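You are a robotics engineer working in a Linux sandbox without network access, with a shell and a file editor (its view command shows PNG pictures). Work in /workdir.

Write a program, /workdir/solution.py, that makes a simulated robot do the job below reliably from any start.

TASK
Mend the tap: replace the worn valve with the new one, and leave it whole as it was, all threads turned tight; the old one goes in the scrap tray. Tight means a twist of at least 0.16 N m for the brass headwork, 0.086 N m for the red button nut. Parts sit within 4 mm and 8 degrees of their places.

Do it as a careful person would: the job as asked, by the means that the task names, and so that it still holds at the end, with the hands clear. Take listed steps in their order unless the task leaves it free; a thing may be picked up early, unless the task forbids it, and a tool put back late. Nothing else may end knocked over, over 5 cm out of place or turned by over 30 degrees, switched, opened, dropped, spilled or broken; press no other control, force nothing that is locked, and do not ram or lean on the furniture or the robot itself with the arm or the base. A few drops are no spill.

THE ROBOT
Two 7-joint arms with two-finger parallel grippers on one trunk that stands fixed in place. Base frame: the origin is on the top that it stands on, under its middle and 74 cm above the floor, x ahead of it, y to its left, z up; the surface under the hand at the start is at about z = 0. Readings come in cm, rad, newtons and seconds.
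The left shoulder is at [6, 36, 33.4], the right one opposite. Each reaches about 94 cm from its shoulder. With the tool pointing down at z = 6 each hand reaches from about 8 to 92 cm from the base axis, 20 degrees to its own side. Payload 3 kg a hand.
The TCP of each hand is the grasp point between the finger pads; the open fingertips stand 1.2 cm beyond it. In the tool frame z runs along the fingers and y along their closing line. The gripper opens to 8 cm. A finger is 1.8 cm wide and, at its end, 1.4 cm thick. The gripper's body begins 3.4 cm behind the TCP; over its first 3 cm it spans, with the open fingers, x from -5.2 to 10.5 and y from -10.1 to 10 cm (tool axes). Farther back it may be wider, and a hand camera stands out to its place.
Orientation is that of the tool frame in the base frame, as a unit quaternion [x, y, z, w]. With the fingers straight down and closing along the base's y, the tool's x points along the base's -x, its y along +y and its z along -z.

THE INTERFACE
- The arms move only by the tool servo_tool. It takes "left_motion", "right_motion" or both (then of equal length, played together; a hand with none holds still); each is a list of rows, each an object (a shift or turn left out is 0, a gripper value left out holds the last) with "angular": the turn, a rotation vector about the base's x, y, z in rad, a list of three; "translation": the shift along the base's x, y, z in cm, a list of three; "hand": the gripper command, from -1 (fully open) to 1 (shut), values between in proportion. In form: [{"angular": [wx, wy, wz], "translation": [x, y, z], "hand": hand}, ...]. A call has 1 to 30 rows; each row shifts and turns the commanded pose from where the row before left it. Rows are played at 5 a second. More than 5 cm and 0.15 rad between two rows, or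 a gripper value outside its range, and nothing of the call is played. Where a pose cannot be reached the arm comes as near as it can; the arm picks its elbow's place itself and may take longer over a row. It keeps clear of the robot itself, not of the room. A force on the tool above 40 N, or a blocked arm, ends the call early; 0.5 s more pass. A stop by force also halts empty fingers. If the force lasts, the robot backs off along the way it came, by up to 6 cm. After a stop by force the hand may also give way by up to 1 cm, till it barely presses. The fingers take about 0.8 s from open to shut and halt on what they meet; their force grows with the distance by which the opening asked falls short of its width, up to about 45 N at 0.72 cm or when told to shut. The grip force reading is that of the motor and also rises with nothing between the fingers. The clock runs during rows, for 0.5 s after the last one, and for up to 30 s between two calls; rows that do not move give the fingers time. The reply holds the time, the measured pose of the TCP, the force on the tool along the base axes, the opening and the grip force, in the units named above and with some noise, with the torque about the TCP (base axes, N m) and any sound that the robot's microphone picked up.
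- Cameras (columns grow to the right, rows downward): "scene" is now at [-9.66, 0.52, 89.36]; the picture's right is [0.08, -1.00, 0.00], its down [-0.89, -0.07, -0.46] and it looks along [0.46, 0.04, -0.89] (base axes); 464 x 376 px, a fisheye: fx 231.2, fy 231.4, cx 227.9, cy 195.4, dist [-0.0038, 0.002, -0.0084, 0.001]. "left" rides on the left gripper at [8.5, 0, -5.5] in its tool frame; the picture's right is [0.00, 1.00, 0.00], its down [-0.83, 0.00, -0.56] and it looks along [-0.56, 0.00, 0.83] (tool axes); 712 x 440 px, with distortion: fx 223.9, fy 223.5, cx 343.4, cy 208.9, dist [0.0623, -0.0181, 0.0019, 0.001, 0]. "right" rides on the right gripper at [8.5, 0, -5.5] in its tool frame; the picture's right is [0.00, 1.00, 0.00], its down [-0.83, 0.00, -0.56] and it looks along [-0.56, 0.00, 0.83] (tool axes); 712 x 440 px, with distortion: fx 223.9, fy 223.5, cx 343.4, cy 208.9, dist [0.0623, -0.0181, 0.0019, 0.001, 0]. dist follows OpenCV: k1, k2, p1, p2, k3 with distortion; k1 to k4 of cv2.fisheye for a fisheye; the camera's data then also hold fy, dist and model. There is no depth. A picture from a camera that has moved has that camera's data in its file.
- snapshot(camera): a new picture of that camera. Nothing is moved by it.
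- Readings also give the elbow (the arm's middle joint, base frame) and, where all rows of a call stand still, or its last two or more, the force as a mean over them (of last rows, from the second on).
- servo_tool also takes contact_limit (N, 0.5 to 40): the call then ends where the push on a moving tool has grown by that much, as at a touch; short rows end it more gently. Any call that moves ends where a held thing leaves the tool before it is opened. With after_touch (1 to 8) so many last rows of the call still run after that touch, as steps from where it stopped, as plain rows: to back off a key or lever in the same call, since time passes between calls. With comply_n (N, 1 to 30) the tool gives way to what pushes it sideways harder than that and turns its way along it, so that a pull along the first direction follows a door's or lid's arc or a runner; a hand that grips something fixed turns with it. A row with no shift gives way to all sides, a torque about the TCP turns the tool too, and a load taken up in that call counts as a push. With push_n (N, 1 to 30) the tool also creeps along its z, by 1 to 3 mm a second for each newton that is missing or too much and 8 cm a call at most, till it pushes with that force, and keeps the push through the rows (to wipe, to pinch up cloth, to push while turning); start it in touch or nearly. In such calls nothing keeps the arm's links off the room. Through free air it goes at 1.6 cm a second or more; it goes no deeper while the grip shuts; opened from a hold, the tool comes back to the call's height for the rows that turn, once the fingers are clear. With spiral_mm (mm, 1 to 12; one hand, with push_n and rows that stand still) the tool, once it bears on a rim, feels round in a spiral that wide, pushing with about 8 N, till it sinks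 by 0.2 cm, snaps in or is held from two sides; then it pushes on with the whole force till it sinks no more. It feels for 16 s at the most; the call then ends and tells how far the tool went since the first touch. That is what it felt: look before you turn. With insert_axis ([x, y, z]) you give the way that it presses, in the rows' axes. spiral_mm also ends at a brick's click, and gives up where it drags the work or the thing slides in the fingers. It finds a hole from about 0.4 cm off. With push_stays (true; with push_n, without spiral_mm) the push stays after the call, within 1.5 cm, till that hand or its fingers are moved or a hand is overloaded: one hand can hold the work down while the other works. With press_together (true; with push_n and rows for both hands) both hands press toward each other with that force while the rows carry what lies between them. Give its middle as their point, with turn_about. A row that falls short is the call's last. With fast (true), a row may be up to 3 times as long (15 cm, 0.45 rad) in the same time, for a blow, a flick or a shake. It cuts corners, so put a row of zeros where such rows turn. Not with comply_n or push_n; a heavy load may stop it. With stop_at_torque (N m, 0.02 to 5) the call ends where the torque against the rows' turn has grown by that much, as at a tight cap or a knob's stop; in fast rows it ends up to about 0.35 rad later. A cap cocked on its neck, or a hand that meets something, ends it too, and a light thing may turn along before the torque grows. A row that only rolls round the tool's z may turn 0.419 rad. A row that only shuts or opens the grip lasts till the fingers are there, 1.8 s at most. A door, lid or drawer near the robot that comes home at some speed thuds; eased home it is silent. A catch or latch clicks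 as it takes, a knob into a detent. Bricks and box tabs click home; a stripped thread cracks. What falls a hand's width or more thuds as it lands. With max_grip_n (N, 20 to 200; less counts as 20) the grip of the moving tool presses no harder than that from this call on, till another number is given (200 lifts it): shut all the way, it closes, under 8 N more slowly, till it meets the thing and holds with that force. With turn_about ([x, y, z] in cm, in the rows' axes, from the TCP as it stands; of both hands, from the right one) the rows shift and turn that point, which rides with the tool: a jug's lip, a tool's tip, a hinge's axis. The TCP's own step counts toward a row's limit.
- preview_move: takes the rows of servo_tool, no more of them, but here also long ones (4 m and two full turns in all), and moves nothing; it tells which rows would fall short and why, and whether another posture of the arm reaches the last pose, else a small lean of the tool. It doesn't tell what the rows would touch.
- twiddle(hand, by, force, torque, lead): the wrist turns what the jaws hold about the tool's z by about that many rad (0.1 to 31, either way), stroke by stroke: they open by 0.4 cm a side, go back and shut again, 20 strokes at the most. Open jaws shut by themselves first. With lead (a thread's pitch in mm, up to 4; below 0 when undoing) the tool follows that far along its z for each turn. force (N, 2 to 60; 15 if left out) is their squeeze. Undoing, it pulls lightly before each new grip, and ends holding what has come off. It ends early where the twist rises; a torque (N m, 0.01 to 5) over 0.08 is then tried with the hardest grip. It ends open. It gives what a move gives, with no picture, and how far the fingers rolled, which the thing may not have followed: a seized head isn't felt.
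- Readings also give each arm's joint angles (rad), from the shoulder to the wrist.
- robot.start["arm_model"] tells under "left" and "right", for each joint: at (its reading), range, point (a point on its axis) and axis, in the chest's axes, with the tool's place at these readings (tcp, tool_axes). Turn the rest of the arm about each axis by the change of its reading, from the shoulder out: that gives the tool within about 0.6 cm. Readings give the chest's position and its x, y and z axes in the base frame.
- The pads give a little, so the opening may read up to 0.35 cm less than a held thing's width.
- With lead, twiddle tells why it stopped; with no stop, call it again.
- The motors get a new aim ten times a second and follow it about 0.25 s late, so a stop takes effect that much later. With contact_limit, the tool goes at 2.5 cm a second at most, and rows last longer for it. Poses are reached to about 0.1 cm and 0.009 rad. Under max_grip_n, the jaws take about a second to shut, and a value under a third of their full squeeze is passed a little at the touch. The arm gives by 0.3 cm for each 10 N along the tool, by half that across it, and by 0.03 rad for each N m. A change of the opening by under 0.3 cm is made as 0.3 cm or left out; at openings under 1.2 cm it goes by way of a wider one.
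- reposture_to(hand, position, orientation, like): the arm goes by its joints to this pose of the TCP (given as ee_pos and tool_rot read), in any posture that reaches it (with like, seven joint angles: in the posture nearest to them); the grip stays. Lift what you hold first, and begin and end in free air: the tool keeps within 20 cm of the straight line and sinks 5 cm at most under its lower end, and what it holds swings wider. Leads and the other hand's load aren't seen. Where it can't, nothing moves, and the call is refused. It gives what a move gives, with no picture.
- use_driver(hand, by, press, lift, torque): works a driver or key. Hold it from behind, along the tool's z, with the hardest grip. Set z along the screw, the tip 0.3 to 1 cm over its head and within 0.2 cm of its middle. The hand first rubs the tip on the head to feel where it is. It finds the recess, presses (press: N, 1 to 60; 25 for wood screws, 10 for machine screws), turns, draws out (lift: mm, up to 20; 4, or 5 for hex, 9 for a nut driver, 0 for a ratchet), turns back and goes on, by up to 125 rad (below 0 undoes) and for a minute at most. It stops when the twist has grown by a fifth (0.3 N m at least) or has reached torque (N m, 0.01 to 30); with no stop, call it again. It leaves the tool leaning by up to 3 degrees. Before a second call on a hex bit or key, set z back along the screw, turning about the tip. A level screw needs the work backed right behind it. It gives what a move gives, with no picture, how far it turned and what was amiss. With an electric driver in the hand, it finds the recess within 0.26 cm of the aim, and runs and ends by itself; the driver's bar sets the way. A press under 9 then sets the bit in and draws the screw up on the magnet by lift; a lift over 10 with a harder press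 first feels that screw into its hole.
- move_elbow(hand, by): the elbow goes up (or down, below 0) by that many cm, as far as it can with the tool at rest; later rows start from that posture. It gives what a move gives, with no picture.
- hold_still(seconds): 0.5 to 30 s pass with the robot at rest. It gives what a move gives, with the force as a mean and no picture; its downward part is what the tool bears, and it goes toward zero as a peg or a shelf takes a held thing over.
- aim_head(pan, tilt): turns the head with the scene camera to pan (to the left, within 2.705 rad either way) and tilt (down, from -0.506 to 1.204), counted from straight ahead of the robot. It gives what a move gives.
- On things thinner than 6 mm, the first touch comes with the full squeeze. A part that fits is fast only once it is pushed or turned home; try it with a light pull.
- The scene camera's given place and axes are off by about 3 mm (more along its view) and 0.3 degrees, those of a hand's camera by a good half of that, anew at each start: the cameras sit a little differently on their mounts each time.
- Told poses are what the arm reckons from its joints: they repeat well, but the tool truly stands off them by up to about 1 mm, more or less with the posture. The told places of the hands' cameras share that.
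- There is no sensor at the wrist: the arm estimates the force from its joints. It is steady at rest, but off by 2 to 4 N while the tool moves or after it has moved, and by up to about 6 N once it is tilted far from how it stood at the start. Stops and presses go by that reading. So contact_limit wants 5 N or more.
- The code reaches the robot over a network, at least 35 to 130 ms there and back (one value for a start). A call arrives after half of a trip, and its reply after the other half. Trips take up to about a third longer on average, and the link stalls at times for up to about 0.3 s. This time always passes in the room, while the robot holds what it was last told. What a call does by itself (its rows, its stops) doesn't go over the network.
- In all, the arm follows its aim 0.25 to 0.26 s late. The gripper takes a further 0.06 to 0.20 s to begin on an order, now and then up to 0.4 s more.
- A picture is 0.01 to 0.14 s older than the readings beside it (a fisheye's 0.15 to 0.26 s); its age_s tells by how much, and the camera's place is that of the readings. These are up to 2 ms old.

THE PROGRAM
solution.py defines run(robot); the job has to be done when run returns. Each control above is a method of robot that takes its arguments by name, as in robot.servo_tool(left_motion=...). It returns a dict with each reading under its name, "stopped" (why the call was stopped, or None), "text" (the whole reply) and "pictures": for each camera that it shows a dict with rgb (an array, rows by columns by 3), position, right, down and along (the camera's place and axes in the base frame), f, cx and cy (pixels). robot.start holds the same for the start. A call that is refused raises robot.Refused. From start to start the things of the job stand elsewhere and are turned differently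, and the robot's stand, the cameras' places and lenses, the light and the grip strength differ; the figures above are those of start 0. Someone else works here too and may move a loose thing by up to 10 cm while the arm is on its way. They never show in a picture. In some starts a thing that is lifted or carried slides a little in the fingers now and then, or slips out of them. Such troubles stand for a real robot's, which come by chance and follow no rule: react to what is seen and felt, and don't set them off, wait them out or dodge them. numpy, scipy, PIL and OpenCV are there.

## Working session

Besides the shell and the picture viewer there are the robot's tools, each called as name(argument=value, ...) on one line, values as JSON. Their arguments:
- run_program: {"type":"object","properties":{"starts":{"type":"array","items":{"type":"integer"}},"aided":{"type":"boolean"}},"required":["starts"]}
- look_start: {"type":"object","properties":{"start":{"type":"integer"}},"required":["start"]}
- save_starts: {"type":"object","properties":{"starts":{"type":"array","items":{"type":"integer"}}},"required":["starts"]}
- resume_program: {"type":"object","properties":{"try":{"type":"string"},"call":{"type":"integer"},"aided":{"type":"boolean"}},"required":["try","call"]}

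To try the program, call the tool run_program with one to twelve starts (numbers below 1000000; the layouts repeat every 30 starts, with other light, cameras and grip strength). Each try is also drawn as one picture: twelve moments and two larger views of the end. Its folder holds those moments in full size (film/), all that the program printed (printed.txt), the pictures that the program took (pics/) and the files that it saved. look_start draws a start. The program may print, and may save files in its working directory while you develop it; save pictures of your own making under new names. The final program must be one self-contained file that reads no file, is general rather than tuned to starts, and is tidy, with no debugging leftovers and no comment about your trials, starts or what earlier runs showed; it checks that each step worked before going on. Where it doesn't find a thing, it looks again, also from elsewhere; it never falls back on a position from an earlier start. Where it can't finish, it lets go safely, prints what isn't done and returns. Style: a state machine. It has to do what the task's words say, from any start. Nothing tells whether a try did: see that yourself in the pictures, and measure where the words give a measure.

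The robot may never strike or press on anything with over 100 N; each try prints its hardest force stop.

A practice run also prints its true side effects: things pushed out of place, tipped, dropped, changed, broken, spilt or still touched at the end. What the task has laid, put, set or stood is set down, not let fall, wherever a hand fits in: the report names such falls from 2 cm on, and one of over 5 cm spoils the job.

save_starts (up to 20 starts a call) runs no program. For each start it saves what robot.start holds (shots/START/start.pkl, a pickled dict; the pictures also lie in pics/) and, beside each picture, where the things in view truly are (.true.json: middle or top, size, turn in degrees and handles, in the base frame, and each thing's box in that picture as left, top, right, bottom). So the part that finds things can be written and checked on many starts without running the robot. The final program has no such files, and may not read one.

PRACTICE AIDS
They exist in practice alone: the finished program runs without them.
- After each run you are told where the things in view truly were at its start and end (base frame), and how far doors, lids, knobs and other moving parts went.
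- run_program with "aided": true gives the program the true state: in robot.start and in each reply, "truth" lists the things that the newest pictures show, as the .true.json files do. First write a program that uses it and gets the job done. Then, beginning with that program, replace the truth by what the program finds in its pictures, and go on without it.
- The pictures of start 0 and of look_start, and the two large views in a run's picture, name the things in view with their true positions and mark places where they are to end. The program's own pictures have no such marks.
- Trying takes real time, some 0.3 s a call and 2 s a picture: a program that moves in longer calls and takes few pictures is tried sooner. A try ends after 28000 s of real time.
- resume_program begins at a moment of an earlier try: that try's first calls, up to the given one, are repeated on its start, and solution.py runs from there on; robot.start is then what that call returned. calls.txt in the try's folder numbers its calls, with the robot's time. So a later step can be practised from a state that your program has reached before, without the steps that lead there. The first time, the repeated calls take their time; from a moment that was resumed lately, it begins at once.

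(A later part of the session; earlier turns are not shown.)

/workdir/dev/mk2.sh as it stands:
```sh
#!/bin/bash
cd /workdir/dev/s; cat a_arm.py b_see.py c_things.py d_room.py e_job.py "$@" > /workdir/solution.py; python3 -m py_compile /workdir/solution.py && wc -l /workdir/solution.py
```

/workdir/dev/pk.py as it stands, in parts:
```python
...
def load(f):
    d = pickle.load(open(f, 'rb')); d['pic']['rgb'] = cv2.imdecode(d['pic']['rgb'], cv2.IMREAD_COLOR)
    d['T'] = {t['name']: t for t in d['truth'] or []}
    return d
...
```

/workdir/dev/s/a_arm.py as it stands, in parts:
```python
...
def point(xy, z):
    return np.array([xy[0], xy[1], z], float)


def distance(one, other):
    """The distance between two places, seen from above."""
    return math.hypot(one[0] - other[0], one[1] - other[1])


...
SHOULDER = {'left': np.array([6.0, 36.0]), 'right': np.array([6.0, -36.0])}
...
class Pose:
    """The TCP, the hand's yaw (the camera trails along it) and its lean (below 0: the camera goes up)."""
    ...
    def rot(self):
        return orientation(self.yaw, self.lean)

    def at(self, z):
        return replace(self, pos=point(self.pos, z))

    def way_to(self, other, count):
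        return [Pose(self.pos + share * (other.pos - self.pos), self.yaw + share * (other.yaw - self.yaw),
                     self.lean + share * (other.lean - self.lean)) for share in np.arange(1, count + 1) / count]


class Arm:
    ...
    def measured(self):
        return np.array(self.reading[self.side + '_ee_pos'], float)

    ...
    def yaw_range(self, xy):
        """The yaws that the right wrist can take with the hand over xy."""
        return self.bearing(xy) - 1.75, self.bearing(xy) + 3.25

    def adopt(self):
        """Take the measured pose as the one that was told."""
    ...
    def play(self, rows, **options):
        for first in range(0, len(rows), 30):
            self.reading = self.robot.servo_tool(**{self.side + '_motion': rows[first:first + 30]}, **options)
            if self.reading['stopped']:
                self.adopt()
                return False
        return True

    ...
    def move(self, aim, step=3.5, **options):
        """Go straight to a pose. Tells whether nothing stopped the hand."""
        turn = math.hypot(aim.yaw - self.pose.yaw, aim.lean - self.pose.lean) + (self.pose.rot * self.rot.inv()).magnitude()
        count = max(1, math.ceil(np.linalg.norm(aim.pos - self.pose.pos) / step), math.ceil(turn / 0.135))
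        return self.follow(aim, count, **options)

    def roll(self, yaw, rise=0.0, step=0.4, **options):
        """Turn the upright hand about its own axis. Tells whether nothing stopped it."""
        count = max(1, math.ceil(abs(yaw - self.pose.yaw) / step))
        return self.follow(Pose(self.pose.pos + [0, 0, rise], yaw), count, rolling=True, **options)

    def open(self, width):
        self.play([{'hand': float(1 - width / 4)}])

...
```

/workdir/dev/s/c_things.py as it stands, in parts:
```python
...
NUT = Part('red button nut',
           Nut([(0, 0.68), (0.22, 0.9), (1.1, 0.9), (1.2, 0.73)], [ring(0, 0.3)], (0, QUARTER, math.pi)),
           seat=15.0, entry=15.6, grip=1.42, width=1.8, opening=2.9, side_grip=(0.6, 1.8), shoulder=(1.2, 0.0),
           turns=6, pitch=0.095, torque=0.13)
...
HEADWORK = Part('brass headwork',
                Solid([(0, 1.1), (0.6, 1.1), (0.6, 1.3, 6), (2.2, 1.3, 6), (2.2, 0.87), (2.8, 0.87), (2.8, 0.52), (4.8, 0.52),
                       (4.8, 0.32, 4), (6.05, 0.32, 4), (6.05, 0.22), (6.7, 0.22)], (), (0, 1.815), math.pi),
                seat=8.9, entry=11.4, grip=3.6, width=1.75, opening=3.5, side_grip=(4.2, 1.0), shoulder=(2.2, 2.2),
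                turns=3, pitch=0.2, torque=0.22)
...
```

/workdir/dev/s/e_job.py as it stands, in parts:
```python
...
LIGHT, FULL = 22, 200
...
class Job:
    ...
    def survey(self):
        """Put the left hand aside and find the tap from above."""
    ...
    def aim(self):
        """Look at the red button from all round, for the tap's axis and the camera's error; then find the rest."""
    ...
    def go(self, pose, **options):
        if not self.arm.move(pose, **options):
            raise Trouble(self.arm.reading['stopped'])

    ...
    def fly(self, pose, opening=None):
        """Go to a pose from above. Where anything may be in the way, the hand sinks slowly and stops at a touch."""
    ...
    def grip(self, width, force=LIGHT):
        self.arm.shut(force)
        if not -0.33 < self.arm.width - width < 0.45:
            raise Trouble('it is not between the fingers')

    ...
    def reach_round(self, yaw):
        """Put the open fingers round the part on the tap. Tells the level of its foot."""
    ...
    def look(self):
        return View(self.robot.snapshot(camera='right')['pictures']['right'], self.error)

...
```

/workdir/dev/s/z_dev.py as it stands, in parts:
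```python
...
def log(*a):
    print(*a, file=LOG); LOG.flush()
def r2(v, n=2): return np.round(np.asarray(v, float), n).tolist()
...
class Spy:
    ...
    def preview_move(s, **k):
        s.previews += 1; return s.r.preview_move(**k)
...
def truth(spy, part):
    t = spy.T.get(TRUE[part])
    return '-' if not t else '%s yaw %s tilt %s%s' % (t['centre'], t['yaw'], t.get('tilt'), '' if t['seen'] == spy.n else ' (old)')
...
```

```bash
cd /workdir; awk '/404.5 FIT/,/452.8 TIGHTEN/' runs/025_start40/log.txt | cut -c1-200;  awk '/650.1 FIT/,/672.6 RECOVER/' runs/025_start40/log.txt | cut -c1-200
```

```text
 404.5 FIT brass headwork previews 21 cpu 22
   first_in_reach [34.25, 6.05, 13.1] yaw 3.13 lean 0.00
      .  406.0 servo 4   [48.9, -26.77, 16.15] F [0.1, 0.6, -1.6] T -0.21 w 1.77 q [1.8, 0.3, -1.6, 2.6, 0.5, 0.6, -1.3] 
      .  409.5 servo 15   [34.27, 6.08, 16.07] F [0.8, -0.9, -1.0] T -0.26 w 1.77 q [2.0, 0.3, -1.0, 2.4, 0.4, 0.6, -2.4] 
      locate PLATE [33.94, 6.27, 2.3] yaw 160 tilt 0 score 0.50
   check_tap [33.94, 6.27, 2.3] yaw 160 tilt 0 score 0.50 | true part [34.4, 6.1, 15.8] yaw -20.0 tilt 0
   first_in_reach [33.94, 6.27, 13.1] yaw 3.14 lean 0.00
      .  410.5 servo 1   [33.96, 6.25, 16.07] F [0.9, -0.9, -1.2] T -0.29 w 1.77 q [2.0, 0.3, -1.0, 2.4, 0.4, 0.6, -2.4] 
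      .  411.2 servo 1   [33.92, 6.26, 15.51] F [2.1, -1.0, -0.6] T -0.13 w 1.77 q [2.0, 0.3, -1.0, 2.4, 0.4, 0.6, -2.4] 
      .  415.6 servo 20  {'contact_limit': 6} [33.99, 6.27, 13.11] F [0.0, -0.4, 1.0] T -0.18 w 1.77 q [1.9, 0.4, -0.9, 2.4, 0.5, 0.6, -2.5] stopped in row 19 (right hand): the force on the tool chang
 415.6 SCREW brass headwork previews 23 cpu 22
      .  419.0 servo 10  {'push_n': 4} [33.87, 6.02, 12.86] F [-3.9, -9.2, 3.8] T -0.29 w 1.74 q [2.3, 0.7, -1.3, 2.3, 1.0, 0.9, 1.1] 
      .  420.0 servo 5  {'contact_limit': 8} [33.87, 6.02, 12.86] F [-0.9, -3.3, 1.5] T -0.16 w 1.74 q [2.3, 0.8, -1.3, 2.3, 1.0, 0.9, 1.1] stopped in row 2 (right hand): the force on the tool changed
      .  420.8 servo 1   [33.87, 6.03, 12.87] F [-7.5, -15.7, 5.2] T -0.23 w 1.74 q [2.3, 0.8, -1.3, 2.3, 1.0, 0.9, 1.1] 
      .  422.2 servo 1 [0.125]  [33.87, 6.02, 12.86] F [0.0, 0.1, 1.3] T -0.13 w 3.54 q [2.3, 0.8, -1.3, 2.3, 1.0, 0.9, 1.1] 
      .  422.9 servo 1   [33.86, 6.02, 12.86] F [0.1, 0.2, 0.9] T -0.14 w 3.54 q [2.3, 0.8, -1.3, 2.3, 1.0, 0.9, 1.1] 
      .  426.1 servo 13   [34.02, 6.53, 12.95] F [-0.4, 0.1, 0.9] T -0.2 w 3.54 q [1.5, 0.3, -0.5, 2.4, 0.2, 0.6, -3.4] 
      .  427.8 servo 1 [1.0] {'max_grip_n': 22} [34.06, 6.52, 12.95] F [0.0, -0.5, 0.8] T -0.18 w 1.77 q [1.5, 0.3, -0.5, 2.4, 0.2, 0.6, -3.4] 
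      .  431.0 servo 13   [33.88, 6.02, 12.71] F [-5.2, -16.6, 4.5] T -0.16 w 1.71 q [2.3, 0.8, -1.3, 2.3, 1.0, 0.9, 1.1] 
      .  432.4 servo 1 [0.125]  [33.87, 6.01, 12.71] F [2.5, -0.2, 0.0] T -0.14 w 3.51 q [2.3, 0.8, -1.3, 2.3, 1.0, 0.9, 1.1] 
      .  433.1 servo 1   [34.06, 6.46, 12.79] F [1.0, -0.9, -1.0] T -0.17 w 3.51 q [2.3, 0.8, -1.3, 2.3, 1.0, 0.9, 1.1] 
      .  436.3 servo 13   [33.99, 6.56, 12.74] F [0.3, -0.4, 0.0] T -0.16 w 3.51 q [1.5, 0.3, -0.5, 2.4, 0.2, 0.5, -3.4] 
      .  438.0 servo 1 [1.0] {'max_grip_n': 22} [34.06, 6.52, 12.73] F [0.4, 0.2, 0.1] T -0.15 w 1.77 q [1.5, 0.3, -0.5, 2.4, 0.2, 0.5, -3.4] 
      .  441.2 servo 13   [33.9, 6.02, 12.54] F [-6.2, -15.5, 2.1] T -0.09 w 1.71 q [2.3, 0.8, -1.3, 2.3, 1.0, 0.9, 1.1] 
      .  443.0 servo 1 [0.125]  [33.89, 6.02, 12.53] F [0.7, 0.4, 0.0] T -0.1 w 3.51 q [2.3, 0.8, -1.3, 2.3, 1.0, 0.9, 1.1] 
      .  443.7 servo 1   [33.89, 6.01, 12.53] F [1.0, 0.0, 0.1] T -0.1 w 3.51 q [2.3, 0.8, -1.3, 2.3, 1.0, 0.9, 1.1] 
      .  446.9 servo 13   [34.0, 6.54, 12.58] F [0.4, -0.2, -0.5] T -0.36 w 3.51 q [1.5, 0.3, -0.5, 2.4, 0.2, 0.5, -3.4] 
      .  448.8 servo 1 [1.0] {'max_grip_n': 22} [34.04, 6.52, 12.56] F [0.3, 0.6, -0.6] T -0.32 w 1.8 q [1.5, 0.3, -0.5, 2.4, 0.2, 0.5, -3.4] 
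      .  451.4 servo 10   [33.83, 6.06, 12.38] F [-5.2, -14.9, 3.6] T -0.19 w 1.71 q [2.2, 0.6, -1.1, 2.3, 0.8, 0.8, 0.1] 
      .  452.8 servo 1 [0.125]  [33.83, 6.05, 12.38] F [1.5, 0.3, 1.2] T -0.16 w 3.51 q [2.2, 0.6, -1.1, 2.3, 0.8, 0.8, 0.1] 
 452.8 TIGHTEN brass headwork previews 23 cpu 22
 650.1 FIT red button nut previews 41 cpu 28
   first_in_reach [34.17, 5.86, 16.99] yaw 3.43 lean 0.00
      .  651.9 servo 5   [31.95, -7.8, 18.01] F [1.3, -0.1, 0.8] T -0.19 w 1.8 q [1.0, -0.2, -0.2, 2.8, -0.1, 0.6, 0.1] 
      .  656.5 servo 20   [34.22, 5.91, 18.0] F [0.1, -1.1, 1.0] T -0.16 w 1.8 q [1.3, 0.1, -0.3, 2.4, 0.1, 0.7, -2.5] 
      locate PLATE [33.96, 6.01, 2.3] yaw 159 tilt 0 score 0.53
   check_tap [34.17, 5.86, 2.3] yaw 159 tilt 0 score 0.57 | true part [34.2, 5.9, 17.2] yaw 144.0 tilt 0
   first_in_reach [34.17, 5.86, 16.99] yaw 3.43 lean 0.00
      .  657.4 servo 1   [34.22, 5.91, 17.99] F [0.0, -0.7, 1.1] T -0.16 w 1.8 q [1.3, 0.1, -0.3, 2.4, 0.1, 0.7, -2.5] 
      .  658.3 servo 1   [34.21, 5.86, 17.5] F [0.9, 0.3, 1.3] T -0.15 w 1.8 q [1.3, 0.1, -0.3, 2.4, 0.1, 0.7, -2.5] 
      .  660.3 servo 7  {'contact_limit': 6} [34.22, 5.91, 17.0] F [0.9, 0.5, 0.7] T -0.17 w 1.8 q [1.2, 0.1, -0.3, 2.4, 0.1, 0.7, -2.5] stopped in row 7 (right hand): the force on the tool changed by
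 660.3 SCREW red button nut previews 43 cpu 28
      .  663.9 servo 11  {'push_n': 4} [34.16, 5.89, 17.0] F [0.5, -1.3, 3.5] T -0.08 w 1.77 q [1.5, 0.1, -0.5, 2.4, 0.1, 0.6, 1.7] 
      .  665.2 servo 4  {'contact_limit': 8} [34.1, 5.85, 17.21] F [0.4, -0.4, 0.3] T -0.26 w 1.77 q [1.5, 0.1, -0.5, 2.4, 0.1, 0.6, 1.7] 
      .  666.0 servo 1   [34.13, 5.89, 16.96] F [0.4, -0.5, 2.9] T -0.26 w 1.8 q [1.5, 0.1, -0.5, 2.4, 0.1, 0.6, 1.7] 
      .  666.9 servo 1 [0.275]  [34.11, 5.87, 16.88] F [0.5, -0.3, 1.5] T -0.16 w 2.88 q [1.5, 0.1, -0.5, 2.4, 0.1, 0.6, 1.7] 
      .  667.7 servo 1   [34.11, 5.88, 16.9] F [0.5, -0.3, 1.5] T -0.16 w 2.88 q [1.5, 0.1, -0.5, 2.4, 0.1, 0.6, 1.7] 
      .  670.8 servo 13   [34.12, 5.9, 16.91] F [1.3, -0.5, 1.1] T -0.23 w 2.88 q [1.0, 0.1, 0.0, 2.4, -0.0, 0.6, -3.2]  heard: thud
      .  672.6 servo 1 [1.0] {'max_grip_n': 22} [34.14, 5.88, 16.9] F [0.8, -0.4, 0.8] T -0.14 w 0.0 q [1.0, 0.1, 0.0, 2.4, -0.0, 0.6, -3.2] 
   TROUBLE in screw : it is not between the fingers
 672.6 RECOVER red button nut previews 43 cpu 28
```

```bash
cd /workdir; cat > dev/s/x1.py <<'EOF'


def run(robot):
    spy = Spy(robot); job = spy.job = Job(spy); arm = job.arm; room = job.room
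    Job.check_tap = lambda s: None
    try:
        job.survey(); job.aim()
        v = np.array(spy.T['new valve']['centre'])
        if distance(v, SHOULDER['right']) > 72 or distance(v, SHOULDER['left']) < 22:
            job.fly(Pose(np.array([36., 15, 24]), 2.0))
            for z in (v[2] + 1.3, 13, 18):
                for lean in (0.6, 0.4, 0.2, 0, -0.2, -0.35, -0.5, -0.7):
                    line = ''
                    for yaw in np.arange(-0.8, 5.0, 0.4):
                        pose = Pose(point(v, z), yaw, lean)
                        poses = [*arm.pose.way_to(pose.at(18), 4), pose]
                        rows = [{'translation': (after.pos - before.pos).tolist(), 'angular': (after.rot * before.rot.inv()).as_rotvec().tolist()} for before, after in zip([arm.pose, *poses], poses)]
                        text = spy.r.preview_move(right_motion=rows)['text']
                        ok = 'every row is in reach' in text
                        line += '#' if ok else '.' if 'row 5' in text else 'p'
                        if not ok and lean in (0, -0.35) and z < 10 and round(yaw * 2.5) % 3 == 0: log('      why', r2([yaw, lean]), text[:420].replace('\n', ' | '))
                    log('   map z %.1f lean %5.2f' % (z, lean), line)
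        def twist():
            rep = spy.r.hold_still(seconds=0.5); return rep['right_ft_torque'][2]
        def trial(part):
            job.part = part
            mid = float(np.mean(arm.yaw_range(room.tap.xy)))
            job.reach_round(mid)
            for force in (22, 30, 200, 200):
                job.grip(part.width, FULL); t0 = twist(); ts = []
                for k in range(8):
                    arm.roll(arm.pose.yaw + 0.06); ts.append(arm.reading['right_ft_torque'][2] - t0)
                log('   loosen', part.name, 'g', arm.reading['right_grip_force'], r2(ts))
                arm.roll(mid + 0.8, step=0.1); t1 = twist(); arm.open(part.opening); t2 = twist(); log('   free turn', r2(t1 - t2))
                job.grip(part.width, force); t0 = twist(); ts = []
                for k in range(8):
                    arm.roll(arm.pose.yaw - (0.3 if k == 0 else 0.12), step=0.06); ts.append(arm.reading['right_ft_torque'][2] - t0)
                g = arm.reading['right_grip_force']; still = [twist() - t0 for _ in range(3)]
                arm.open(part.opening); t2 = twist() - t0
                log('   tighten', part.name, force, 'g', g, r2(ts), 'still', r2(still), 'open', r2(t2))
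                arm.roll(mid)
                job.go(arm.pose.at(arm.pose.pos[2] + 6)); job.look(); log('   yaw', truth(spy, part)); job.go(arm.pose.at(arm.pose.pos[2] - 6), step=0.5, contact_limit=9)
            job.go(arm.pose.at(arm.pose.pos[2] + 5))
        trial(NUT)
        state = job.choose
        while not (state == job.take and job.part is HEADWORK): state = state()
        trial(HEADWORK)
    except Exception:
        log(traceback.format_exc()); print(traceback.format_exc()[-900:])
EOF
dev/mk2.sh z_dev.py x1.py
```

```text
1409 /workdir/solution.py
```

run_program(starts=[44,33,7,18], aided=true)

```text
start 44: the program ran to its end; ended at 319 s after 573 calls; force stops 0; side effects: tp button is still touched; picture: runs/026_start44/film.png
truly, at the start (base frame, cm): pillar tap middle [27.9, 20.2, 4.8], turned -66.0 degrees; bell cover middle [29.3, 20.8, 11.0], turned -66.0 degrees; black spindle collar middle [29.3, 20.8, 13.1], turned -66.0 degrees; cross handle middle [29.3, 20.8, 14.4], turned -66.0 degrees; red button nut middle [29.3, 20.8, 15.6], turned -66.0 degrees; scrap top [23.1, -11.4, 0.4], turned -102.0 degrees; tap leaflet middle [42.5, 58.7, 13.3], turned -91.0 degrees; orange t-shirt middle [54.3, 18.9, 3.6], its own corners (two of the hem, then the upper outer ends) [[46.4, 18.5, 0.5], [53.6, 19.3, 0.5], [59.2, 9.1, 0.5], [48.8, 26.6, 0.5]], the middle of its top edge [62.7, 16.6, 0.9], 21% lying open; white washing tub middle [54.0, 18.0, 4.5], turned -90.0 degrees; spares board middle [22.0, 42.0, 0.5], turned -90.0 degrees
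truly, at the end (base frame, cm): pillar tap middle [27.9, 20.2, 4.8], turned -66.0 degrees; bell cover middle [31.3, 6.8, 2.0], turned 179.0 degrees; black spindle collar middle [31.3, 6.8, 4.1], turned 179.0 degrees; cross handle middle [31.3, 6.8, 5.5], turned 91.0 degrees; red button nut middle [31.3, 6.8, 6.8], turned 61.0 degrees; scrap top [23.1, -11.4, 0.4], turned -102.0 degrees; scrap tray middle [23.1, -11.4, 1.3], turned -102.0 degrees; white washing tub middle [54.0, 18.0, 4.5], turned -90.0 degrees; orange t-shirt middle [54.3, 18.9, 3.6], its own corners (two of the hem, then the upper outer ends) [[46.4, 18.5, 0.5], [53.6, 19.3, 0.5], [59.2, 9.1, 0.5], [48.8, 26.6, 0.5]], the middle of its top edge [62.7, 16.6, 0.9], 21% lying open; spares board middle [22.0, 42.0, 0.5], turned -90.0 degrees; tap leaflet middle [42.5, 58.7, 13.3], turned -91.0 degrees
Traceback (most recent call last):
  File "solution.py", line 1406, in run
    while not (state == job.take and job.part is HEADWORK): state = state()
                                                                    ~~~~~^^
  File "solution.py", line 1333, in state
    try: out = plain(self, *a, **k)
               ~~~~~^^^^^^^^^^^^^^^
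  File "solution.py", line 826, in set_down
    self.fly(pose.at(pose.pos[2] + 1.5))
    ~~~~~~~~^^^^^^^^^^^^^^^^^^^^^^^^^^^^
  File "solution.py", line 1040, in fly
    self.go(pose, step=0.5, contact_limit=9)
    ~~~~~~~^^^^^^^^^^^^^^^^^^^^^^^^^^^^^^^^^
  File "solution.py", line 984, in go
    raise Trouble(self.arm.reading['stopped'])
<run_path>.Trouble: stopped in row 5 (right hand): the force on the tool changed by as much as was asked; the commanded pose now lies on the row's line, as far along as the tool got

start 33: the program ran to its end; ended at 285 s after 211 calls; force stops 0; side effects: tp button is still touched; picture: runs/026_start33/film.png
truly, at the start (base frame, cm): pillar tap middle [25.1, 14.5, 4.8], turned -17.0 degrees; new valve middle [27.7, 30.8, 1.7], turned 120.0 degrees; bell cover middle [25.5, 15.9, 11.0], turned -17.0 degrees; cross handle middle [25.5, 15.9, 14.4], turned -17.0 degrees; scrap top [34.6, -17.1, 0.4], turned -98.0 degrees; tap leaflet middle [53.5, 50.9, 13.3], turned -90.0 degrees; orange t-shirt middle [64.3, 13.9, 3.6], its own corners (two of the hem, then the upper outer ends) [[56.4, 13.5, 0.5], [63.6, 14.3, 0.5], [69.2, 4.1, 0.5], [58.8, 21.6, 0.5]], the middle of its top edge [72.7, 11.6, 0.9], 21% lying open; white washing tub middle [64.0, 13.0, 4.5], turned -90.0 degrees; scrap tray middle [34.6, -17.1, 1.3], turned -98.0 degrees
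truly, at the end (base frame, cm): pillar tap middle [25.1, 14.5, 4.8], turned -17.0 degrees; new valve middle [27.7, 30.8, 1.7], turned 120.0 degrees; bell cover middle [39.5, 13.1, 2.0], turned -156.0 degrees; black spindle collar middle [39.5, 13.1, 4.1], turned -156.0 degrees; cross handle middle [39.6, 13.1, 5.5], turned 115.0 degrees; red button nut middle [39.6, 13.1, 6.7], turned 84.0 degrees; scrap top [34.6, -17.1, 0.4], turned -98.0 degrees; white washing tub middle [64.0, 13.0, 4.5], turned -90.0 degrees; orange t-shirt middle [64.3, 13.9, 3.6], its own corners (two of the hem, then the upper outer ends) [[56.4, 13.5, 0.5], [63.6, 14.3, 0.5], [69.2, 4.1, 0.5], [58.8, 21.6, 0.5]], the middle of its top edge [72.7, 11.6, 0.9], 21% lying open; spares board middle [32.0, 37.0, 0.5], turned -90.0 degrees; scrap tray middle [34.6, -17.1, 1.3], turned -98.0 degrees; tap leaflet middle [53.5, 50.9, 13.3], turned -90.0 degrees
Traceback (most recent call last):
  File "solution.py", line 1406, in run
    while not (state == job.take and job.part is HEADWORK): state = state()
                                                                    ~~~~~^^
  File "solution.py", line 1333, in state
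    try: out = plain(self, *a, **k)
               ~~~~~^^^^^^^^^^^^^^^
  File "solution.py", line 826, in set_down
    self.fly(pose.at(pose.pos[2] + 1.5))
    ~~~~~~~~^^^^^^^^^^^^^^^^^^^^^^^^^^^^
  File "solution.py", line 1040, in fly
    self.go(pose, step=0.5, contact_limit=9)
    ~~~~~~~^^^^^^^^^^^^^^^^^^^^^^^^^^^^^^^^^
  File "solution.py", line 984, in go
    raise Trouble(self.arm.reading['stopped'])
<run_path>.Trouble: stopped in row 5 (right hand): the force on the tool changed by as much as was asked; the commanded pose now lies on the row's line, as far along as the tool got

start 7: the program ran to its end; ended at 548 s after 780 calls; force stops 0; side effects: none; picture: runs/026_start7/film.png
truly, at the start (base frame, cm): pillar tap middle [21.9, 17.0, 4.8], turned -138.0 degrees; new valve middle [22.4, 36.5, 2.6], turned -86.0 degrees; bell cover middle [22.9, 15.9, 11.0], turned -138.0 degrees; cross handle middle [22.9, 15.9, 14.4], turned -138.0 degrees; scrap top [24.3, -15.3, 0.4], turned -73.0 degrees; tap leaflet middle [42.1, 54.0, 13.3], turned -90.0 degrees; orange t-shirt middle [54.3, 13.9, 3.6], its own corners (two of the hem, then the upper outer ends) [[46.4, 13.5, 0.5], [53.6, 14.3, 0.5], [59.2, 4.1, 0.5], [48.8, 21.6, 0.5]], the middle of its top edge [62.7, 11.6, 0.9], 21% lying open; white washing tub middle [54.0, 13.0, 4.5], turned -90.0 degrees; spares board middle [22.4, 36.5, 0.5], turned -86.0 degrees
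truly, at the end (base frame, cm): pillar tap middle [21.9, 17.0, 4.8], turned -138.0 degrees; new valve middle [22.4, 36.5, 2.6], turned -86.0 degrees; bell cover middle [31.9, -2.2, 1.5], turned -168.0 degrees; black spindle collar middle [25.9, 0.9, 0.6], turned -138.0 degrees; cross handle middle [38.0, -13.8, 0.7], turned -143.0 degrees; brass headwork middle [22.9, 15.9, 12.3], turned -128.0 degrees; red button nut middle [30.8, 4.9, 0.6], turned -162.0 degrees; scrap top [24.3, -15.3, 0.4], turned -73.0 degrees; spares board middle [22.4, 36.5, 0.5], turned -86.0 degrees; orange t-shirt middle [54.3, 13.9, 3.6], its own corners (two of the hem, then the upper outer ends) [[46.4, 13.5, 0.5], [53.6, 14.3, 0.5], [59.2, 4.1, 0.5], [48.8, 21.6, 0.5]], the middle of its top edge [62.7, 11.6, 0.9], 21% lying open; white washing tub middle [54.0, 13.0, 4.5], turned -90.0 degrees; scrap tray middle [24.3, -15.3, 1.3], turned -73.0 degrees; tap leaflet middle [42.1, 54.0, 13.3], turned -90.0 degrees

start 18: the program ran to its end; ended at 582 s after 781 calls; force stops 0; side effects: none; picture: runs/026_start18/film.png
truly, at the start (base frame, cm): pillar tap middle [18.2, 9.6, 4.8], turned -112.0 degrees; bell cover middle [19.5, 9.0, 11.0], turned -112.0 degrees; cross handle middle [19.5, 9.0, 14.4], turned -112.0 degrees; scrap top [26.0, -21.1, 0.4], turned -85.0 degrees; tap leaflet middle [43.4, 47.7, 13.3], turned -90.0 degrees; orange t-shirt middle [54.3, 8.9, 3.6], its own corners (two of the hem, then the upper outer ends) [[46.4, 8.5, 0.5], [53.6, 9.3, 0.5], [59.2, -0.9, 0.5], [48.8, 16.6, 0.5]], the middle of its top edge [62.7, 6.6, 0.9], 21% lying open; white washing tub middle [54.0, 8.0, 4.5], turned -90.0 degrees
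truly, at the end (base frame, cm): pillar tap middle [18.2, 9.6, 4.8], turned -112.0 degrees; new valve middle [22.0, 32.0, 2.6], turned -90.0 degrees; bell cover middle [47.6, -19.0, 1.5], turned -112.0 degrees; cross handle middle [26.6, -5.0, 0.7], turned -112.0 degrees; brass headwork middle [19.5, 9.0, 12.3], turned -112.0 degrees; red button nut middle [31.5, 1.8, 0.6], turned -138.0 degrees; spares board middle [22.0, 32.0, 0.5], turned -90.0 degrees; scrap tray middle [26.0, -21.1, 1.3], turned -85.0 degrees; orange t-shirt middle [54.3, 8.9, 3.6], its own corners (two of the hem, then the upper outer ends) [[46.4, 8.5, 0.5], [53.6, 9.3, 0.5], [59.2, -0.9, 0.5], [48.8, 16.6, 0.5]], the middle of its top edge [62.7, 6.6, 0.9], 21% lying open; white washing tub middle [54.0, 8.0, 4.5], turned -90.0 degrees; tap leaflet middle [43.4, 47.7, 13.3], turned -90.0 degrees
```

```bash
cd /workdir; for s in 44 33 7 18; do echo == $s; grep "^   \(loosen\|tighten\|free\|yaw\)" runs/026_start$s/log.txt | cut -c1-200; done
```

```text
== 44
   loosen red button nut g 47.8 [0.06, -0.04, 0.0, 0.01, -0.02, -0.04, -0.07, 0.01]
   free turn 0.01
   tighten red button nut 22 g 21.1 [-0.02, -0.12, -0.08, -0.03, -0.12, -0.02, -0.09, -0.01] still [-0.03, -0.05, -0.06] open -0.09
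   yaw [29.3, 20.8, 15.6] yaw -70.0 tilt 0
   loosen red button nut g 48.4 [-0.12, -0.12, -0.12, -0.09, -0.09, -0.1, -0.1, -0.06]
   free turn -0.02
   tighten red button nut 30 g 28.0 [-0.1, 0.03, 0.14, 0.09, 0.12, 0.01, -0.05, 0.09] still [0.03, 0.01, 0.0] open -0.05
   yaw [29.3, 20.8, 15.6] yaw -71.0 tilt 0
   loosen red button nut g 47.5 [-0.14, -0.13, -0.22, -0.18, -0.13, -0.07, -0.11, -0.07]
   free turn -0.01
   tighten red button nut 200 g 47.9 [-0.11, -0.13, 0.0, 0.26, 0.03, 0.11, 0.08, -0.06] still [-0.11, -0.13, -0.14] open -0.18
   yaw [29.3, 20.8, 15.6] yaw -84.0 tilt 0
   loosen red button nut g 47.9 [-0.18, -0.22, -0.09, -0.09, -0.1, -0.11, -0.11, -0.13]
   free turn 0.0
   tighten red button nut 200 g 47.8 [-0.07, 0.05, 0.05, 0.21, 0.2, 0.25, 0.13, 0.23] still [0.15, 0.08, 0.05] open -0.07
   yaw [29.3, 20.8, 15.6] yaw -102.0 tilt 0
== 33
   loosen red button nut g 41.2 [-0.21, -0.24, -0.1, -0.29, -0.12, -0.14, -0.24, -0.08]
   free turn -0.03
   tighten red button nut 22 g 20.0 [0.14, 0.07, 0.09, 0.23, 0.2, 0.23, 0.16, 0.33] still [0.28, 0.25, 0.25] open 0.14
   yaw [25.5, 15.9, 15.6] yaw -28.0 tilt 0
   loosen red button nut g 40.9 [-0.13, -0.13, -0.04, -0.02, -0.12, -0.1, -0.04, -0.04]
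   free turn 0.02
   tighten red button nut 30 g 25.7 [0.03, 0.11, 0.13, -0.06, 0.27, 0.3, 0.14, 0.11] still [0.03, 0.03, -0.01] open 0.1
   yaw [25.5, 15.9, 15.6] yaw -31.0 tilt 0
   loosen red button nut g 40.8 [-0.32, -0.27, -0.21, -0.26, -0.21, -0.11, 0.01, 0.09]
   free turn -0.02
   tighten red button nut 200 g 40.8 [0.09, 0.05, 0.17, 0.07, 0.17, 0.11, 0.22, 0.26] still [0.19, 0.17, 0.14] open -0.08
   yaw [25.5, 15.9, 15.6] yaw -34.0 tilt 0
   loosen red button nut g 41.3 [-0.12, -0.01, -0.11, -0.13, -0.23, -0.08, -0.14, -0.24]
   free turn -0.01
   tighten red button nut 200 g 40.7 [0.04, -0.02, 0.11, 0.18, 0.04, 0.1, 0.02, -0.02] still [-0.08, -0.11, -0.12] open -0.24
   yaw [25.5, 15.9, 15.6] yaw -54.0 tilt 0
== 7
   loosen red button nut g 39.8 [-0.14, -0.06, -0.01, -0.06, -0.08, -0.11, -0.1, -0.05]
   free turn 0.13
   tighten red button nut 22 g 19.8 [0.05, 0.14, 0.11, 0.1, 0.09, 0.1, 0.1, 0.18] still [0.14, 0.12, 0.13] open 0.08
   yaw [22.9, 15.9, 15.6] yaw -139.0 tilt 0
   loosen red button nut g 39.9 [0.02, -0.16, -0.11, -0.03, -0.01, -0.02, -0.15, -0.01]
   free turn 0.0
   tighten red button nut 30 g 27.7 [-0.02, 0.0, 0.1, -0.07, -0.03, 0.17, 0.19, 0.11] still [0.07, 0.07, 0.07] open 0.02
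   yaw [22.9, 15.9, 15.6] yaw -148.0 tilt 0
   loosen red button nut g 39.8 [-0.17, -0.27, -0.17, -0.05, -0.13, -0.16, -0.14, -0.11]
   free turn 0.02
   tighten red button nut 200 g 40.4 [-0.01, 0.06, 0.16, 0.17, 0.15, 0.18, 0.21, 0.4] still [0.29, 0.25, 0.23] open 0.14
   yaw [22.9, 15.9, 15.6] yaw -166.0 tilt 0
   loosen red button nut g 39.6 [-0.24, -0.28, -0.32, -0.27, -0.14, -0.14, -0.17, -0.24]
   free turn -0.06
   tighten red button nut 200 g 39.8 [0.23, 0.45, 0.31, 0.32, 0.18, 0.04, 0.1, 0.34] still [0.24, 0.19, 0.15] open 0.04
   yaw [22.9, 15.9, 15.6] yaw -171.0 tilt 0
   loosen brass headwork g 40.3 [-0.15, -0.2, -0.13, -0.13, -0.19, -0.28, -0.22, -0.15]
   free turn -0.23
   tighten brass headwork 22 g 20.0 [0.05, 0.02, 0.07, 0.06, 0.08, -0.03, 0.1, 0.07] still [0.03, 0.02, 0.03] open -0.11
   yaw [22.9, 15.9, 12.3] yaw -126.0 tilt 0
   loosen brass headwork g 40.2 [-0.23, -0.08, -0.15, -0.19, 0.0, 0.03, -0.03, -0.07]
   free turn 0.03
   tighten brass headwork 30 g 24.9 [-0.1, -0.03, -0.11, -0.13, -0.1, -0.08, 0.08, 0.06] still [0.02, 0.01, 0.01] open -0.18
   yaw [22.9, 15.9, 12.3] yaw -127.0 tilt 0
   loosen brass headwork g 39.5 [-0.2, -0.07, -0.05, 0.01, 0.1, 0.0, 0.14, -0.04]
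   free turn 0.01
   tighten brass headwork 200 g 39.8 [0.07, -0.02, 0.05, 0.17, 0.17, 0.0, 0.27, 0.33] still [0.32, 0.3, 0.29] open 0.1
   yaw [22.9, 15.9, 12.3] yaw -128.0 tilt 0
   loosen brass headwork g 39.8 [-0.13, -0.22, -0.12, 0.01, 0.06, 0.04, 0.07, 0.09]
   free turn -0.02
   tighten brass headwork 200 g 40.2 [-0.16, -0.09, 0.04, 0.01, -0.05, -0.11, 0.1, 0.16] still [0.16, 0.12, 0.12] open -0.04
   yaw [22.9, 15.9, 12.3] yaw -128.0 tilt 0
== 18
   loosen red button nut g 47.3 [-0.04, -0.04, 0.02, 0.06, 0.03, -0.12, 0.04, 0.15]
   free turn 0.06
   tighten red button nut 22 g 24.7 [-0.07, -0.06, -0.02, 0.05, 0.05, 0.08, 0.0, 0.05] still [0.01, 0.0, -0.02] open -0.06
   yaw [19.5, 9.0, 15.6] yaw -122.0 tilt 0
   loosen red button nut g 46.0 [0.02, 0.15, 0.09, 0.05, 0.11, 0.15, 0.03, 0.01]
   free turn 0.01
   tighten red button nut 30 g 28.0 [0.13, 0.16, 0.16, 0.3, 0.26, 0.22, 0.25, 0.23] still [0.12, 0.14, 0.11] open 0.05
   yaw [19.5, 9.0, 15.6] yaw -125.0 tilt 0
   loosen red button nut g 47.0 [0.0, -0.09, -0.23, -0.15, -0.15, -0.09, -0.1, -0.03]
   free turn 0.0
   tighten red button nut 200 g 47.0 [0.15, 0.13, 0.08, 0.11, 0.1, 0.16, 0.27, 0.26] still [0.11, 0.09, 0.07] open 0.0
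   yaw [19.5, 9.0, 15.6] yaw -134.0 tilt 0
   loosen red button nut g 47.2 [-0.18, -0.18, -0.17, -0.25, -0.2, -0.31, -0.18, -0.14]
   free turn -0.02
   tighten red button nut 200 g 46.4 [0.04, 0.14, 0.17, 0.36, 0.3, 0.35, 0.13, 0.02] still [0.01, 0.02, -0.02] open -0.07
   yaw [19.5, 9.0, 15.6] yaw -142.0 tilt 0
   loosen brass headwork g 46.4 [-0.11, -0.16, -0.13, -0.04, -0.07, -0.09, 0.0, 0.01]
   free turn -0.11
   tighten brass headwork 22 g 23.3 [0.03, 0.0, 0.2, 0.23, 0.37, 0.18, 0.14, 0.09] still [0.08, 0.04, 0.05] open 0.03
   yaw [19.5, 9.0, 12.3] yaw -102.0 tilt 0
   loosen brass headwork g 46.8 [-0.07, -0.14, -0.09, -0.06, 0.04, 0.07, 0.03, 0.13]
   free turn 0.0
   tighten brass headwork 30 g 30.1 [-0.05, 0.06, 0.09, 0.18, 0.39, 0.26, 0.07, -0.07] still [-0.11, -0.12, -0.13] open -0.16
   yaw [19.5, 9.0, 12.3] yaw -106.0 tilt 0
   loosen brass headwork g 47.2 [-0.23, -0.38, -0.42, -0.39, -0.37, -0.27, -0.17, -0.18]
   free turn 0.0
   tighten brass headwork 200 g 46.7 [-0.02, 0.04, 0.08, 0.13, 0.09, 0.17, 0.26, 0.16] still [0.15, 0.16, 0.13] open -0.04
   yaw [19.5, 9.0, 12.3] yaw -112.0 tilt 0
   loosen brass headwork g 46.6 [-0.33, -0.27, -0.17, -0.22, -0.11, -0.16, 0.04, 0.02]
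   free turn -0.01
   tighten brass headwork 200 g 47.2 [-0.02, 0.16, 0.25, 0.35, 0.4, 0.41, 0.5, 0.3] still [0.27, 0.25, 0.27] open 0.03
   yaw [19.5, 9.0, 12.3] yaw -112.0 tilt 0
```

```bash
cd /workdir; for s in 44 7 18; do echo == $s; grep "^   map" runs/026_start$s/log.txt | cut -c1-200; done;  grep "why" runs/026_start44/log.txt | cut -c1-460 | head; cat runs/02[56]*/log.txt | grep -o "stopped in row.*" | sed 's/row [0-9]*/row N/' | cut -c1-100 | sort | uniq -c
```

```text
== 44
   map z 3.9 lean  0.60 pppppp..##ppppp
   map z 3.9 lean  0.40 pppppppp.#ppppp
   map z 3.9 lean  0.20 ppppppppppppppp
   map z 3.9 lean  0.00 ppppppppppppppp
   map z 3.9 lean -0.20 ppppppppppppppp
   map z 3.9 lean -0.35 p#ppppppppppppp
   map z 3.9 lean -0.50 p#pppppppppppp.
   map z 3.9 lean -0.70 .#pppppppppppp.
   map z 13.0 lean  0.60 pppppp.###ppppp
   map z 13.0 lean  0.40 pppppppp##ppppp
   map z 13.0 lean  0.20 ppppppppppppppp
   map z 13.0 lean  0.00 ppppppppppppppp
   map z 13.0 lean -0.20 ppppppppppppppp
   map z 13.0 lean -0.35 p#ppppppppppppp
   map z 13.0 lean -0.50 p#pppppppppppp.
   map z 13.0 lean -0.70 ##pppppppppppp.
   map z 18.0 lean  0.60 pppppp####ppppp
   map z 18.0 lean  0.40 pppppppp##ppppp
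   map z 18.0 lean  0.20 ppppppppppppppp
   map z 18.0 lean  0.00 ppppppppppppppp
   map z 18.0 lean -0.20 ppppppppppppppp
   map z 18.0 lean -0.35 p#ppppppppppppp
   map z 18.0 lean -0.50 p#pppppppppppp#
   map z 18.0 lean -0.70 ##pppppppppppp#
== 7
   map z 3.9 lean  0.60 pppppp..###pppp
   map z 3.9 lean  0.40 ppppp...####ppp
   map z 3.9 lean  0.20 ppppppp.##..ppp
   map z 3.9 lean  0.00 ppppppppppppppp
   map z 3.9 lean -0.20 pp..ppppppppppp
   map z 3.9 lean -0.35 p...pppppppppp.
   map z 3.9 lean -0.50 p##ppppppppppp.
   map z 3.9 lean -0.70 ###ppppppppppp.
   map z 13.0 lean  0.60 pppppp.####pppp
   map z 13.0 lean  0.40 ppppp..#####ppp
   map z 13.0 lean  0.20 ppppppp###..ppp
   map z 13.0 lean  0.00 ppppppppppppppp
   map z 13.0 lean -0.20 pp..ppppppppppp
   map z 13.0 lean -0.35 p###pppppppppp.
   map z 13.0 lean -0.50 p##ppppppppppp.
   map z 13.0 lean -0.70 ###ppppppppppp.
   map z 18.0 lean  0.60 pppppp#####pppp
   map z 18.0 lean  0.40 ppppp#######ppp
   map z 18.0 lean  0.20 ppppppp#####ppp
   map z 18.0 lean  0.00 ppppppppppppppp
   map z 18.0 lean -0.20 pp##ppppppppppp
   map z 18.0 lean -0.35 p###pppppppppp#
   map z 18.0 lean -0.50 p##ppppppppppp#
   map z 18.0 lean -0.70 ###ppppppppppp#
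== 18
   map z 3.9 lean  0.60 ppppp..#####ppp
   map z 3.9 lean  0.40 ppppp..#####..p
   map z 3.9 lean  0.20 pppp....####..p
   map z 3.9 lean  0.00 pp......###....
   map z 3.9 lean -0.20 p.....ppppp....
   map z 3.9 lean -0.35 ......ppppppp..
   map z 3.9 lean -0.50 #..##pppppppp..
   map z 3.9 lean -0.70 ####ppppppppp..
   map z 13.0 lean  0.60 ppppp.######ppp
   map z 13.0 lean  0.40 ppppp.#######.p
   map z 13.0 lean  0.20 pppp#.#######.p
   map z 13.0 lean  0.00 pp.##..######..
   map z 13.0 lean -0.20 p####.ppppp#..#
   map z 13.0 lean -0.35 #####.ppppppp.#
   map z 13.0 lean -0.50 #####pppppppp.#
   map z 13.0 lean -0.70 ####ppppppppp.#
   map z 18.0 lean  0.60 ppppp#######ppp
   map z 18.0 lean  0.40 ppppp#########p
   map z 18.0 lean  0.20 pppp##########p
   map z 18.0 lean  0.00 pp#############
   map z 18.0 lean -0.20 p#####ppppp####
   map z 18.0 lean -0.35 ######ppppppp##
   map z 18.0 lean -0.50 #####pppppppp##
   map z 18.0 lean -0.70 ####ppppppppp##
      why [0.0, 0.0] right hand would fall short: row 4, 5 (row 4: the arm would meet the other arm; short by 6.8 cm and 0.436 rad; no clear posture reaches the last pose from here)
      why [1.2, 0.0] right hand would fall short: row 4, 5 (row 4: the arm would meet the other arm; short by 6.8 cm and 0.175 rad; no clear posture reaches the last pose from here)
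      why [2.4, 0.0] right hand would fall short: row 4, 5 (row 4: the arm would meet the other arm; short by 6.8 cm and 0.087 rad; no clear posture reaches the last pose from here)
      why [3.6, 0.0] right hand would fall short: row 4, 5 (row 4: the arm would meet the other arm; short by 6.9 cm and 0.349 rad; no clear posture reaches the last pose from here; it does with the tool turned by [0.471, 0.227, 0.0] rad about the base axes)
      why [4.8, 0.0] right hand would fall short: row 4, 5 (row 4: the arm would meet the other arm; short by 6.7 cm and 0.611 rad; no clear posture reaches the last pose from here)
      why [0.0, -0.35] right hand would fall short: row 4, 5 (row 4: the arm is stretched; short by 2.2 cm and 0.14 rad; no clear posture reaches the last pose from here)
      why [1.2, -0.35] right hand would fall short: row 3, 4, 5 (row 3: the arm would meet the other arm; short by 1.0 cm and 0.035 rad; no clear posture reaches the last pose from here)
      why [2.4, -0.35] right hand would fall short: row 3, 4, 5 (row 3: the arm would meet the other arm; short by 3.9 cm and 0.07 rad; no clear posture reaches the last pose from here)
      why [3.6, -0.35] right hand would fall short: row 3, 4, 5 (row 3: the arm would meet the other arm; short by 3.4 cm and 0.192 rad; no clear posture reaches the last pose from here)
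      why [4.8, -0.35] right hand would fall short: row 4, 5 (row 4: the arm would meet the other arm; short by 5.7 cm and 0.506 rad; no clear posture reaches the last pose from here)
      9 stopped in row N (right hand): it sank and bears again, or is held from two sides; the com the right
     56 stopped in row N (right hand): the force on the tool changed by as much as was asked; the
     74 stopped in row N (right hand): the force on the tool changed by as much as was asked; the 
      4 stopped in row N (right hand): the force on the tool changed by as much as was asked; the commanded 
      1 stopped in row N (right hand): the held thing left the tool; the commanded pose is now th heard: thu
      1 stopped in row N (right hand): the held thing left the tool; the commanded pose is now the
      3 stopped in row N (right hand): the held thing left the tool; the commanded pose is now the measured 
```

```bash
cd /workdir; cat > /tmp/a.py <<'EOF'
import pickle,glob,os
for s in (7,18,44,33):
    print('==',s)
    for f in sorted(glob.glob('/workdir/runs/026_start%d/*.pk'%s))[6:]:
        d=pickle.load(open(f,'rb'))
        print(os.path.basename(f), {t['name'].split()[-1]:(t['yaw'],t['centre'][2]) for t in d['truth'] if t['name'].split()[-1] in ('nut','handle','headwork','cover')})
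EOF
python3 /tmp/a.py; python3 - <<'EOF'
import pickle,glob
d=pickle.load(open(sorted(glob.glob('/workdir/runs/026_start7/*.pk'))[-1],'rb'))
for t in d['truth']:
    if 'head' in t['name'] or 'tap' in t['name'] or 'nut' in t['name']: print(t)
EOF
awk '/TAKE brass/,0' runs/026_start7/log.txt | head -5; grep -n "loosen brass" runs/026_start7/log.txt | head -1
```

```text
== 7
007_aim_nut.pk {'cover': (-138.0, 11.0), 'handle': (-138.0, 14.4), 'nut': (-138.0, 15.6)}
008_aim_nut.pk {'cover': (-138.0, 11.0), 'handle': (-138.0, 14.4), 'nut': (-139.0, 15.6)}
009_aim_nut.pk {'cover': (-138.0, 11.0), 'handle': (-138.0, 14.4), 'nut': (-148.0, 15.6)}
010_aim_nut.pk {'cover': (-138.0, 11.0), 'handle': (-139.0, 14.4), 'nut': (-166.0, 15.6)}
011_aim_nut.pk {'cover': (-138.0, 11.0), 'handle': (-139.0, 14.4), 'nut': (-171.0, 15.6)}
012_take_handle.pk {'cover': (-138.0, 11.0), 'handle': (-139.0, 14.4), 'headwork': (-138.0, 12.3)}
013_choose_cover.pk {'cover': (-168.0, 1.5), 'handle': (-143.0, 0.7), 'headwork': (-126.0, 12.3), 'nut': (-162.0, 0.6)}
014_choose_cover.pk {'cover': (-168.0, 1.5), 'handle': (-143.0, 0.7), 'headwork': (-127.0, 12.3), 'nut': (-162.0, 0.6)}
015_choose_cover.pk {'cover': (-168.0, 1.5), 'handle': (-143.0, 0.7), 'headwork': (-128.0, 12.3), 'nut': (-162.0, 0.6)}
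016_choose_cover.pk {'cover': (-168.0, 1.5), 'handle': (-143.0, 0.7), 'headwork': (-128.0, 12.3), 'nut': (-162.0, 0.6)}
== 18
007_aim_nut.pk {'cover': (-112.0, 11.0), 'handle': (-112.0, 14.4), 'nut': (-112.0, 15.6)}
008_aim_nut.pk {'cover': (-112.0, 11.0), 'handle': (-112.0, 14.4), 'nut': (-122.0, 15.6)}
009_aim_nut.pk {'cover': (-112.0, 11.0), 'handle': (-112.0, 14.4), 'nut': (-125.0, 15.6)}
010_aim_nut.pk {'cover': (-112.0, 11.0), 'handle': (-113.0, 14.4), 'nut': (-134.0, 15.6)}
011_aim_nut.pk {'cover': (-112.0, 11.0), 'handle': (-113.0, 14.4), 'nut': (-142.0, 15.6)}
012_take_handle.pk {'cover': (-112.0, 11.0), 'handle': (-113.0, 14.4), 'headwork': (-112.0, 12.3)}
013_choose_cover.pk {'cover': (-112.0, 1.5), 'handle': (-112.0, 0.7), 'headwork': (-102.0, 12.3), 'nut': (-138.0, 0.6)}
014_choose_cover.pk {'cover': (-112.0, 1.5), 'handle': (-112.0, 0.7), 'headwork': (-106.0, 12.3), 'nut': (-138.0, 0.6)}
015_choose_cover.pk {'cover': (-112.0, 1.5), 'handle': (-112.0, 0.7), 'headwork': (-112.0, 12.3), 'nut': (-138.0, 0.6)}
016_choose_cover.pk {'cover': (-112.0, 1.5), 'handle': (-112.0, 0.7), 'headwork': (-112.0, 12.3), 'nut': (-138.0, 0.6)}
== 44
007_aim_nut.pk {'cover': (-66.0, 11.0), 'handle': (-66.0, 14.4), 'nut': (-66.0, 15.6)}
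008_aim_nut.pk {'cover': (-66.0, 11.0), 'handle': (-67.0, 14.4), 'nut': (-70.0, 15.6)}
009_aim_nut.pk {'cover': (-66.0, 11.0), 'handle': (-67.0, 14.4), 'nut': (-71.0, 15.6)}
010_aim_nut.pk {'cover': (-66.0, 11.0), 'handle': (-67.0, 14.4), 'nut': (-84.0, 15.6)}
011_aim_nut.pk {'cover': (-66.0, 11.0), 'handle': (-67.0, 14.4), 'nut': (-102.0, 15.6)}
== 33
007_aim_nut.pk {'cover': (-17.0, 11.0), 'handle': (-17.0, 14.4), 'nut': (-17.0, 15.6)}
008_aim_nut.pk {'cover': (-17.0, 11.0), 'handle': (-17.0, 14.4), 'nut': (-28.0, 15.6)}
009_aim_nut.pk {'cover': (-17.0, 11.0), 'handle': (-17.0, 14.4), 'nut': (-31.0, 15.6)}
010_aim_nut.pk {'cover': (-17.0, 11.0), 'handle': (-18.0, 14.4), 'nut': (-34.0, 15.6)}
011_aim_nut.pk {'cover': (-17.0, 11.0), 'handle': (-18.0, 14.4), 'nut': (-54.0, 15.6)}
{'name': 'pillar tap', 'centre': [21.9, 17.0, 4.8], 'size': [14.0, 16.0, 9.5], 'yaw': -138.0, 'tilt': 0, 'foot_top_z': [0.0, 9.5]}
{'name': 'brass headwork', 'centre': [22.9, 15.9, 12.3], 'size': [2.6, 3.0, 6.7], 'yaw': -128.0, 'tilt': 0, 'foot_top_z': [8.9, 15.6]}
{'name': 'red button nut', 'centre': [30.8, 4.9, 0.6], 'size': [1.9, 1.9, 1.2], 'yaw': -162.0, 'tilt': 0, 'foot_top_z': [0.0, 1.2]}
{'name': 'tap leaflet', 'centre': [42.1, 54.0, 13.3], 'size': [42.0, 19.3, 26.5], 'yaw': -90.0, 'tilt': 0, 'foot_top_z': [0.0, 26.5]}
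342:   loosen brass headwork g 40.3 [-0.15, -0.2, -0.13, -0.13, -0.19, -0.28, -0.22, -0.15]
```

```bash
cd /workdir; cat > dev/s/x1.py <<'EOF'


def run(robot):
    spy = Spy(robot); job = spy.job = Job(spy); arm = job.arm; room = job.room
    Job.check_tap = lambda s: None
    try:
        state = job.survey
        while not (state == job.take and job.part is HEADWORK):
            try: state = state()
            except Trouble: state = job.recover
        part = HEADWORK
        def twist():
            rep = spy.r.hold_still(seconds=0.5); return rep['right_ft_torque'][2]
        def centre(z):
            for _ in range(2):
                arm.adopt(); arm.move(Pose(point(room.tap.xy, z), arm.pose.yaw))
        mid = float(np.mean(arm.yaw_range(room.tap.xy)))
        job.reach_round(mid); job.look(); log('   yaw0', truth(spy, part))
        def stroke(name, force, by, push=0, h=3.6, step=0.1):
            arm.roll(mid - by / 2); centre(part.seat + h); z = arm.measured[2]
            job.grip(part.width, force)
            if push: arm.play([{}] * 3, push_n=push); 
            arm.roll(mid + by / 2, step=step, **({'push_n': push} if push else {}))
            rd = arm.reading; ts = [rd['right_ft_torque'][2], twist(), twist()]
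            arm.open(part.opening); t2 = twist(); job.look()
            log('   S', name, 'force', force, 'g', rd['right_grip_force'], 'push', push, 'Fz', rd['right_wrist_force'][2], 'z', r2(z - part.seat), r2(rd['right_ee_pos'][2] - part.seat), 'by', by, 'twist', r2(np.array(ts) - t2), truth(spy, part)[17:], [l for l in rd['text'].split('\n') if 'heard' in l])
            arm.adopt(); centre(part.seat + 3.6)
        for rep in range(2):
            stroke('loosen', 200, 1.0)
            stroke('loosen', 200, 0.5)
            stroke('tighten', 22, -2.2)
            stroke('tighten', 30, -0.8)
            stroke('tighten', 200, -0.8)
            stroke('tighten', 200, -1.6)
            stroke('tighten', 200, -0.8, h=3.45)
            if rep: break
            stroke('tighten', 200, -0.8, push=10, h=3.45)
            stroke('tighten', 200, -0.8, push=20, h=3.45)
            stroke('loosen', 200, 0.6, push=20, h=3.45)
        job.go(arm.pose.at(20))
    except Exception:
        log(traceback.format_exc()); print(traceback.format_exc()[-900:])
EOF
dev/mk2.sh z_dev.py x1.py
```

```text
1402 /workdir/solution.py
```

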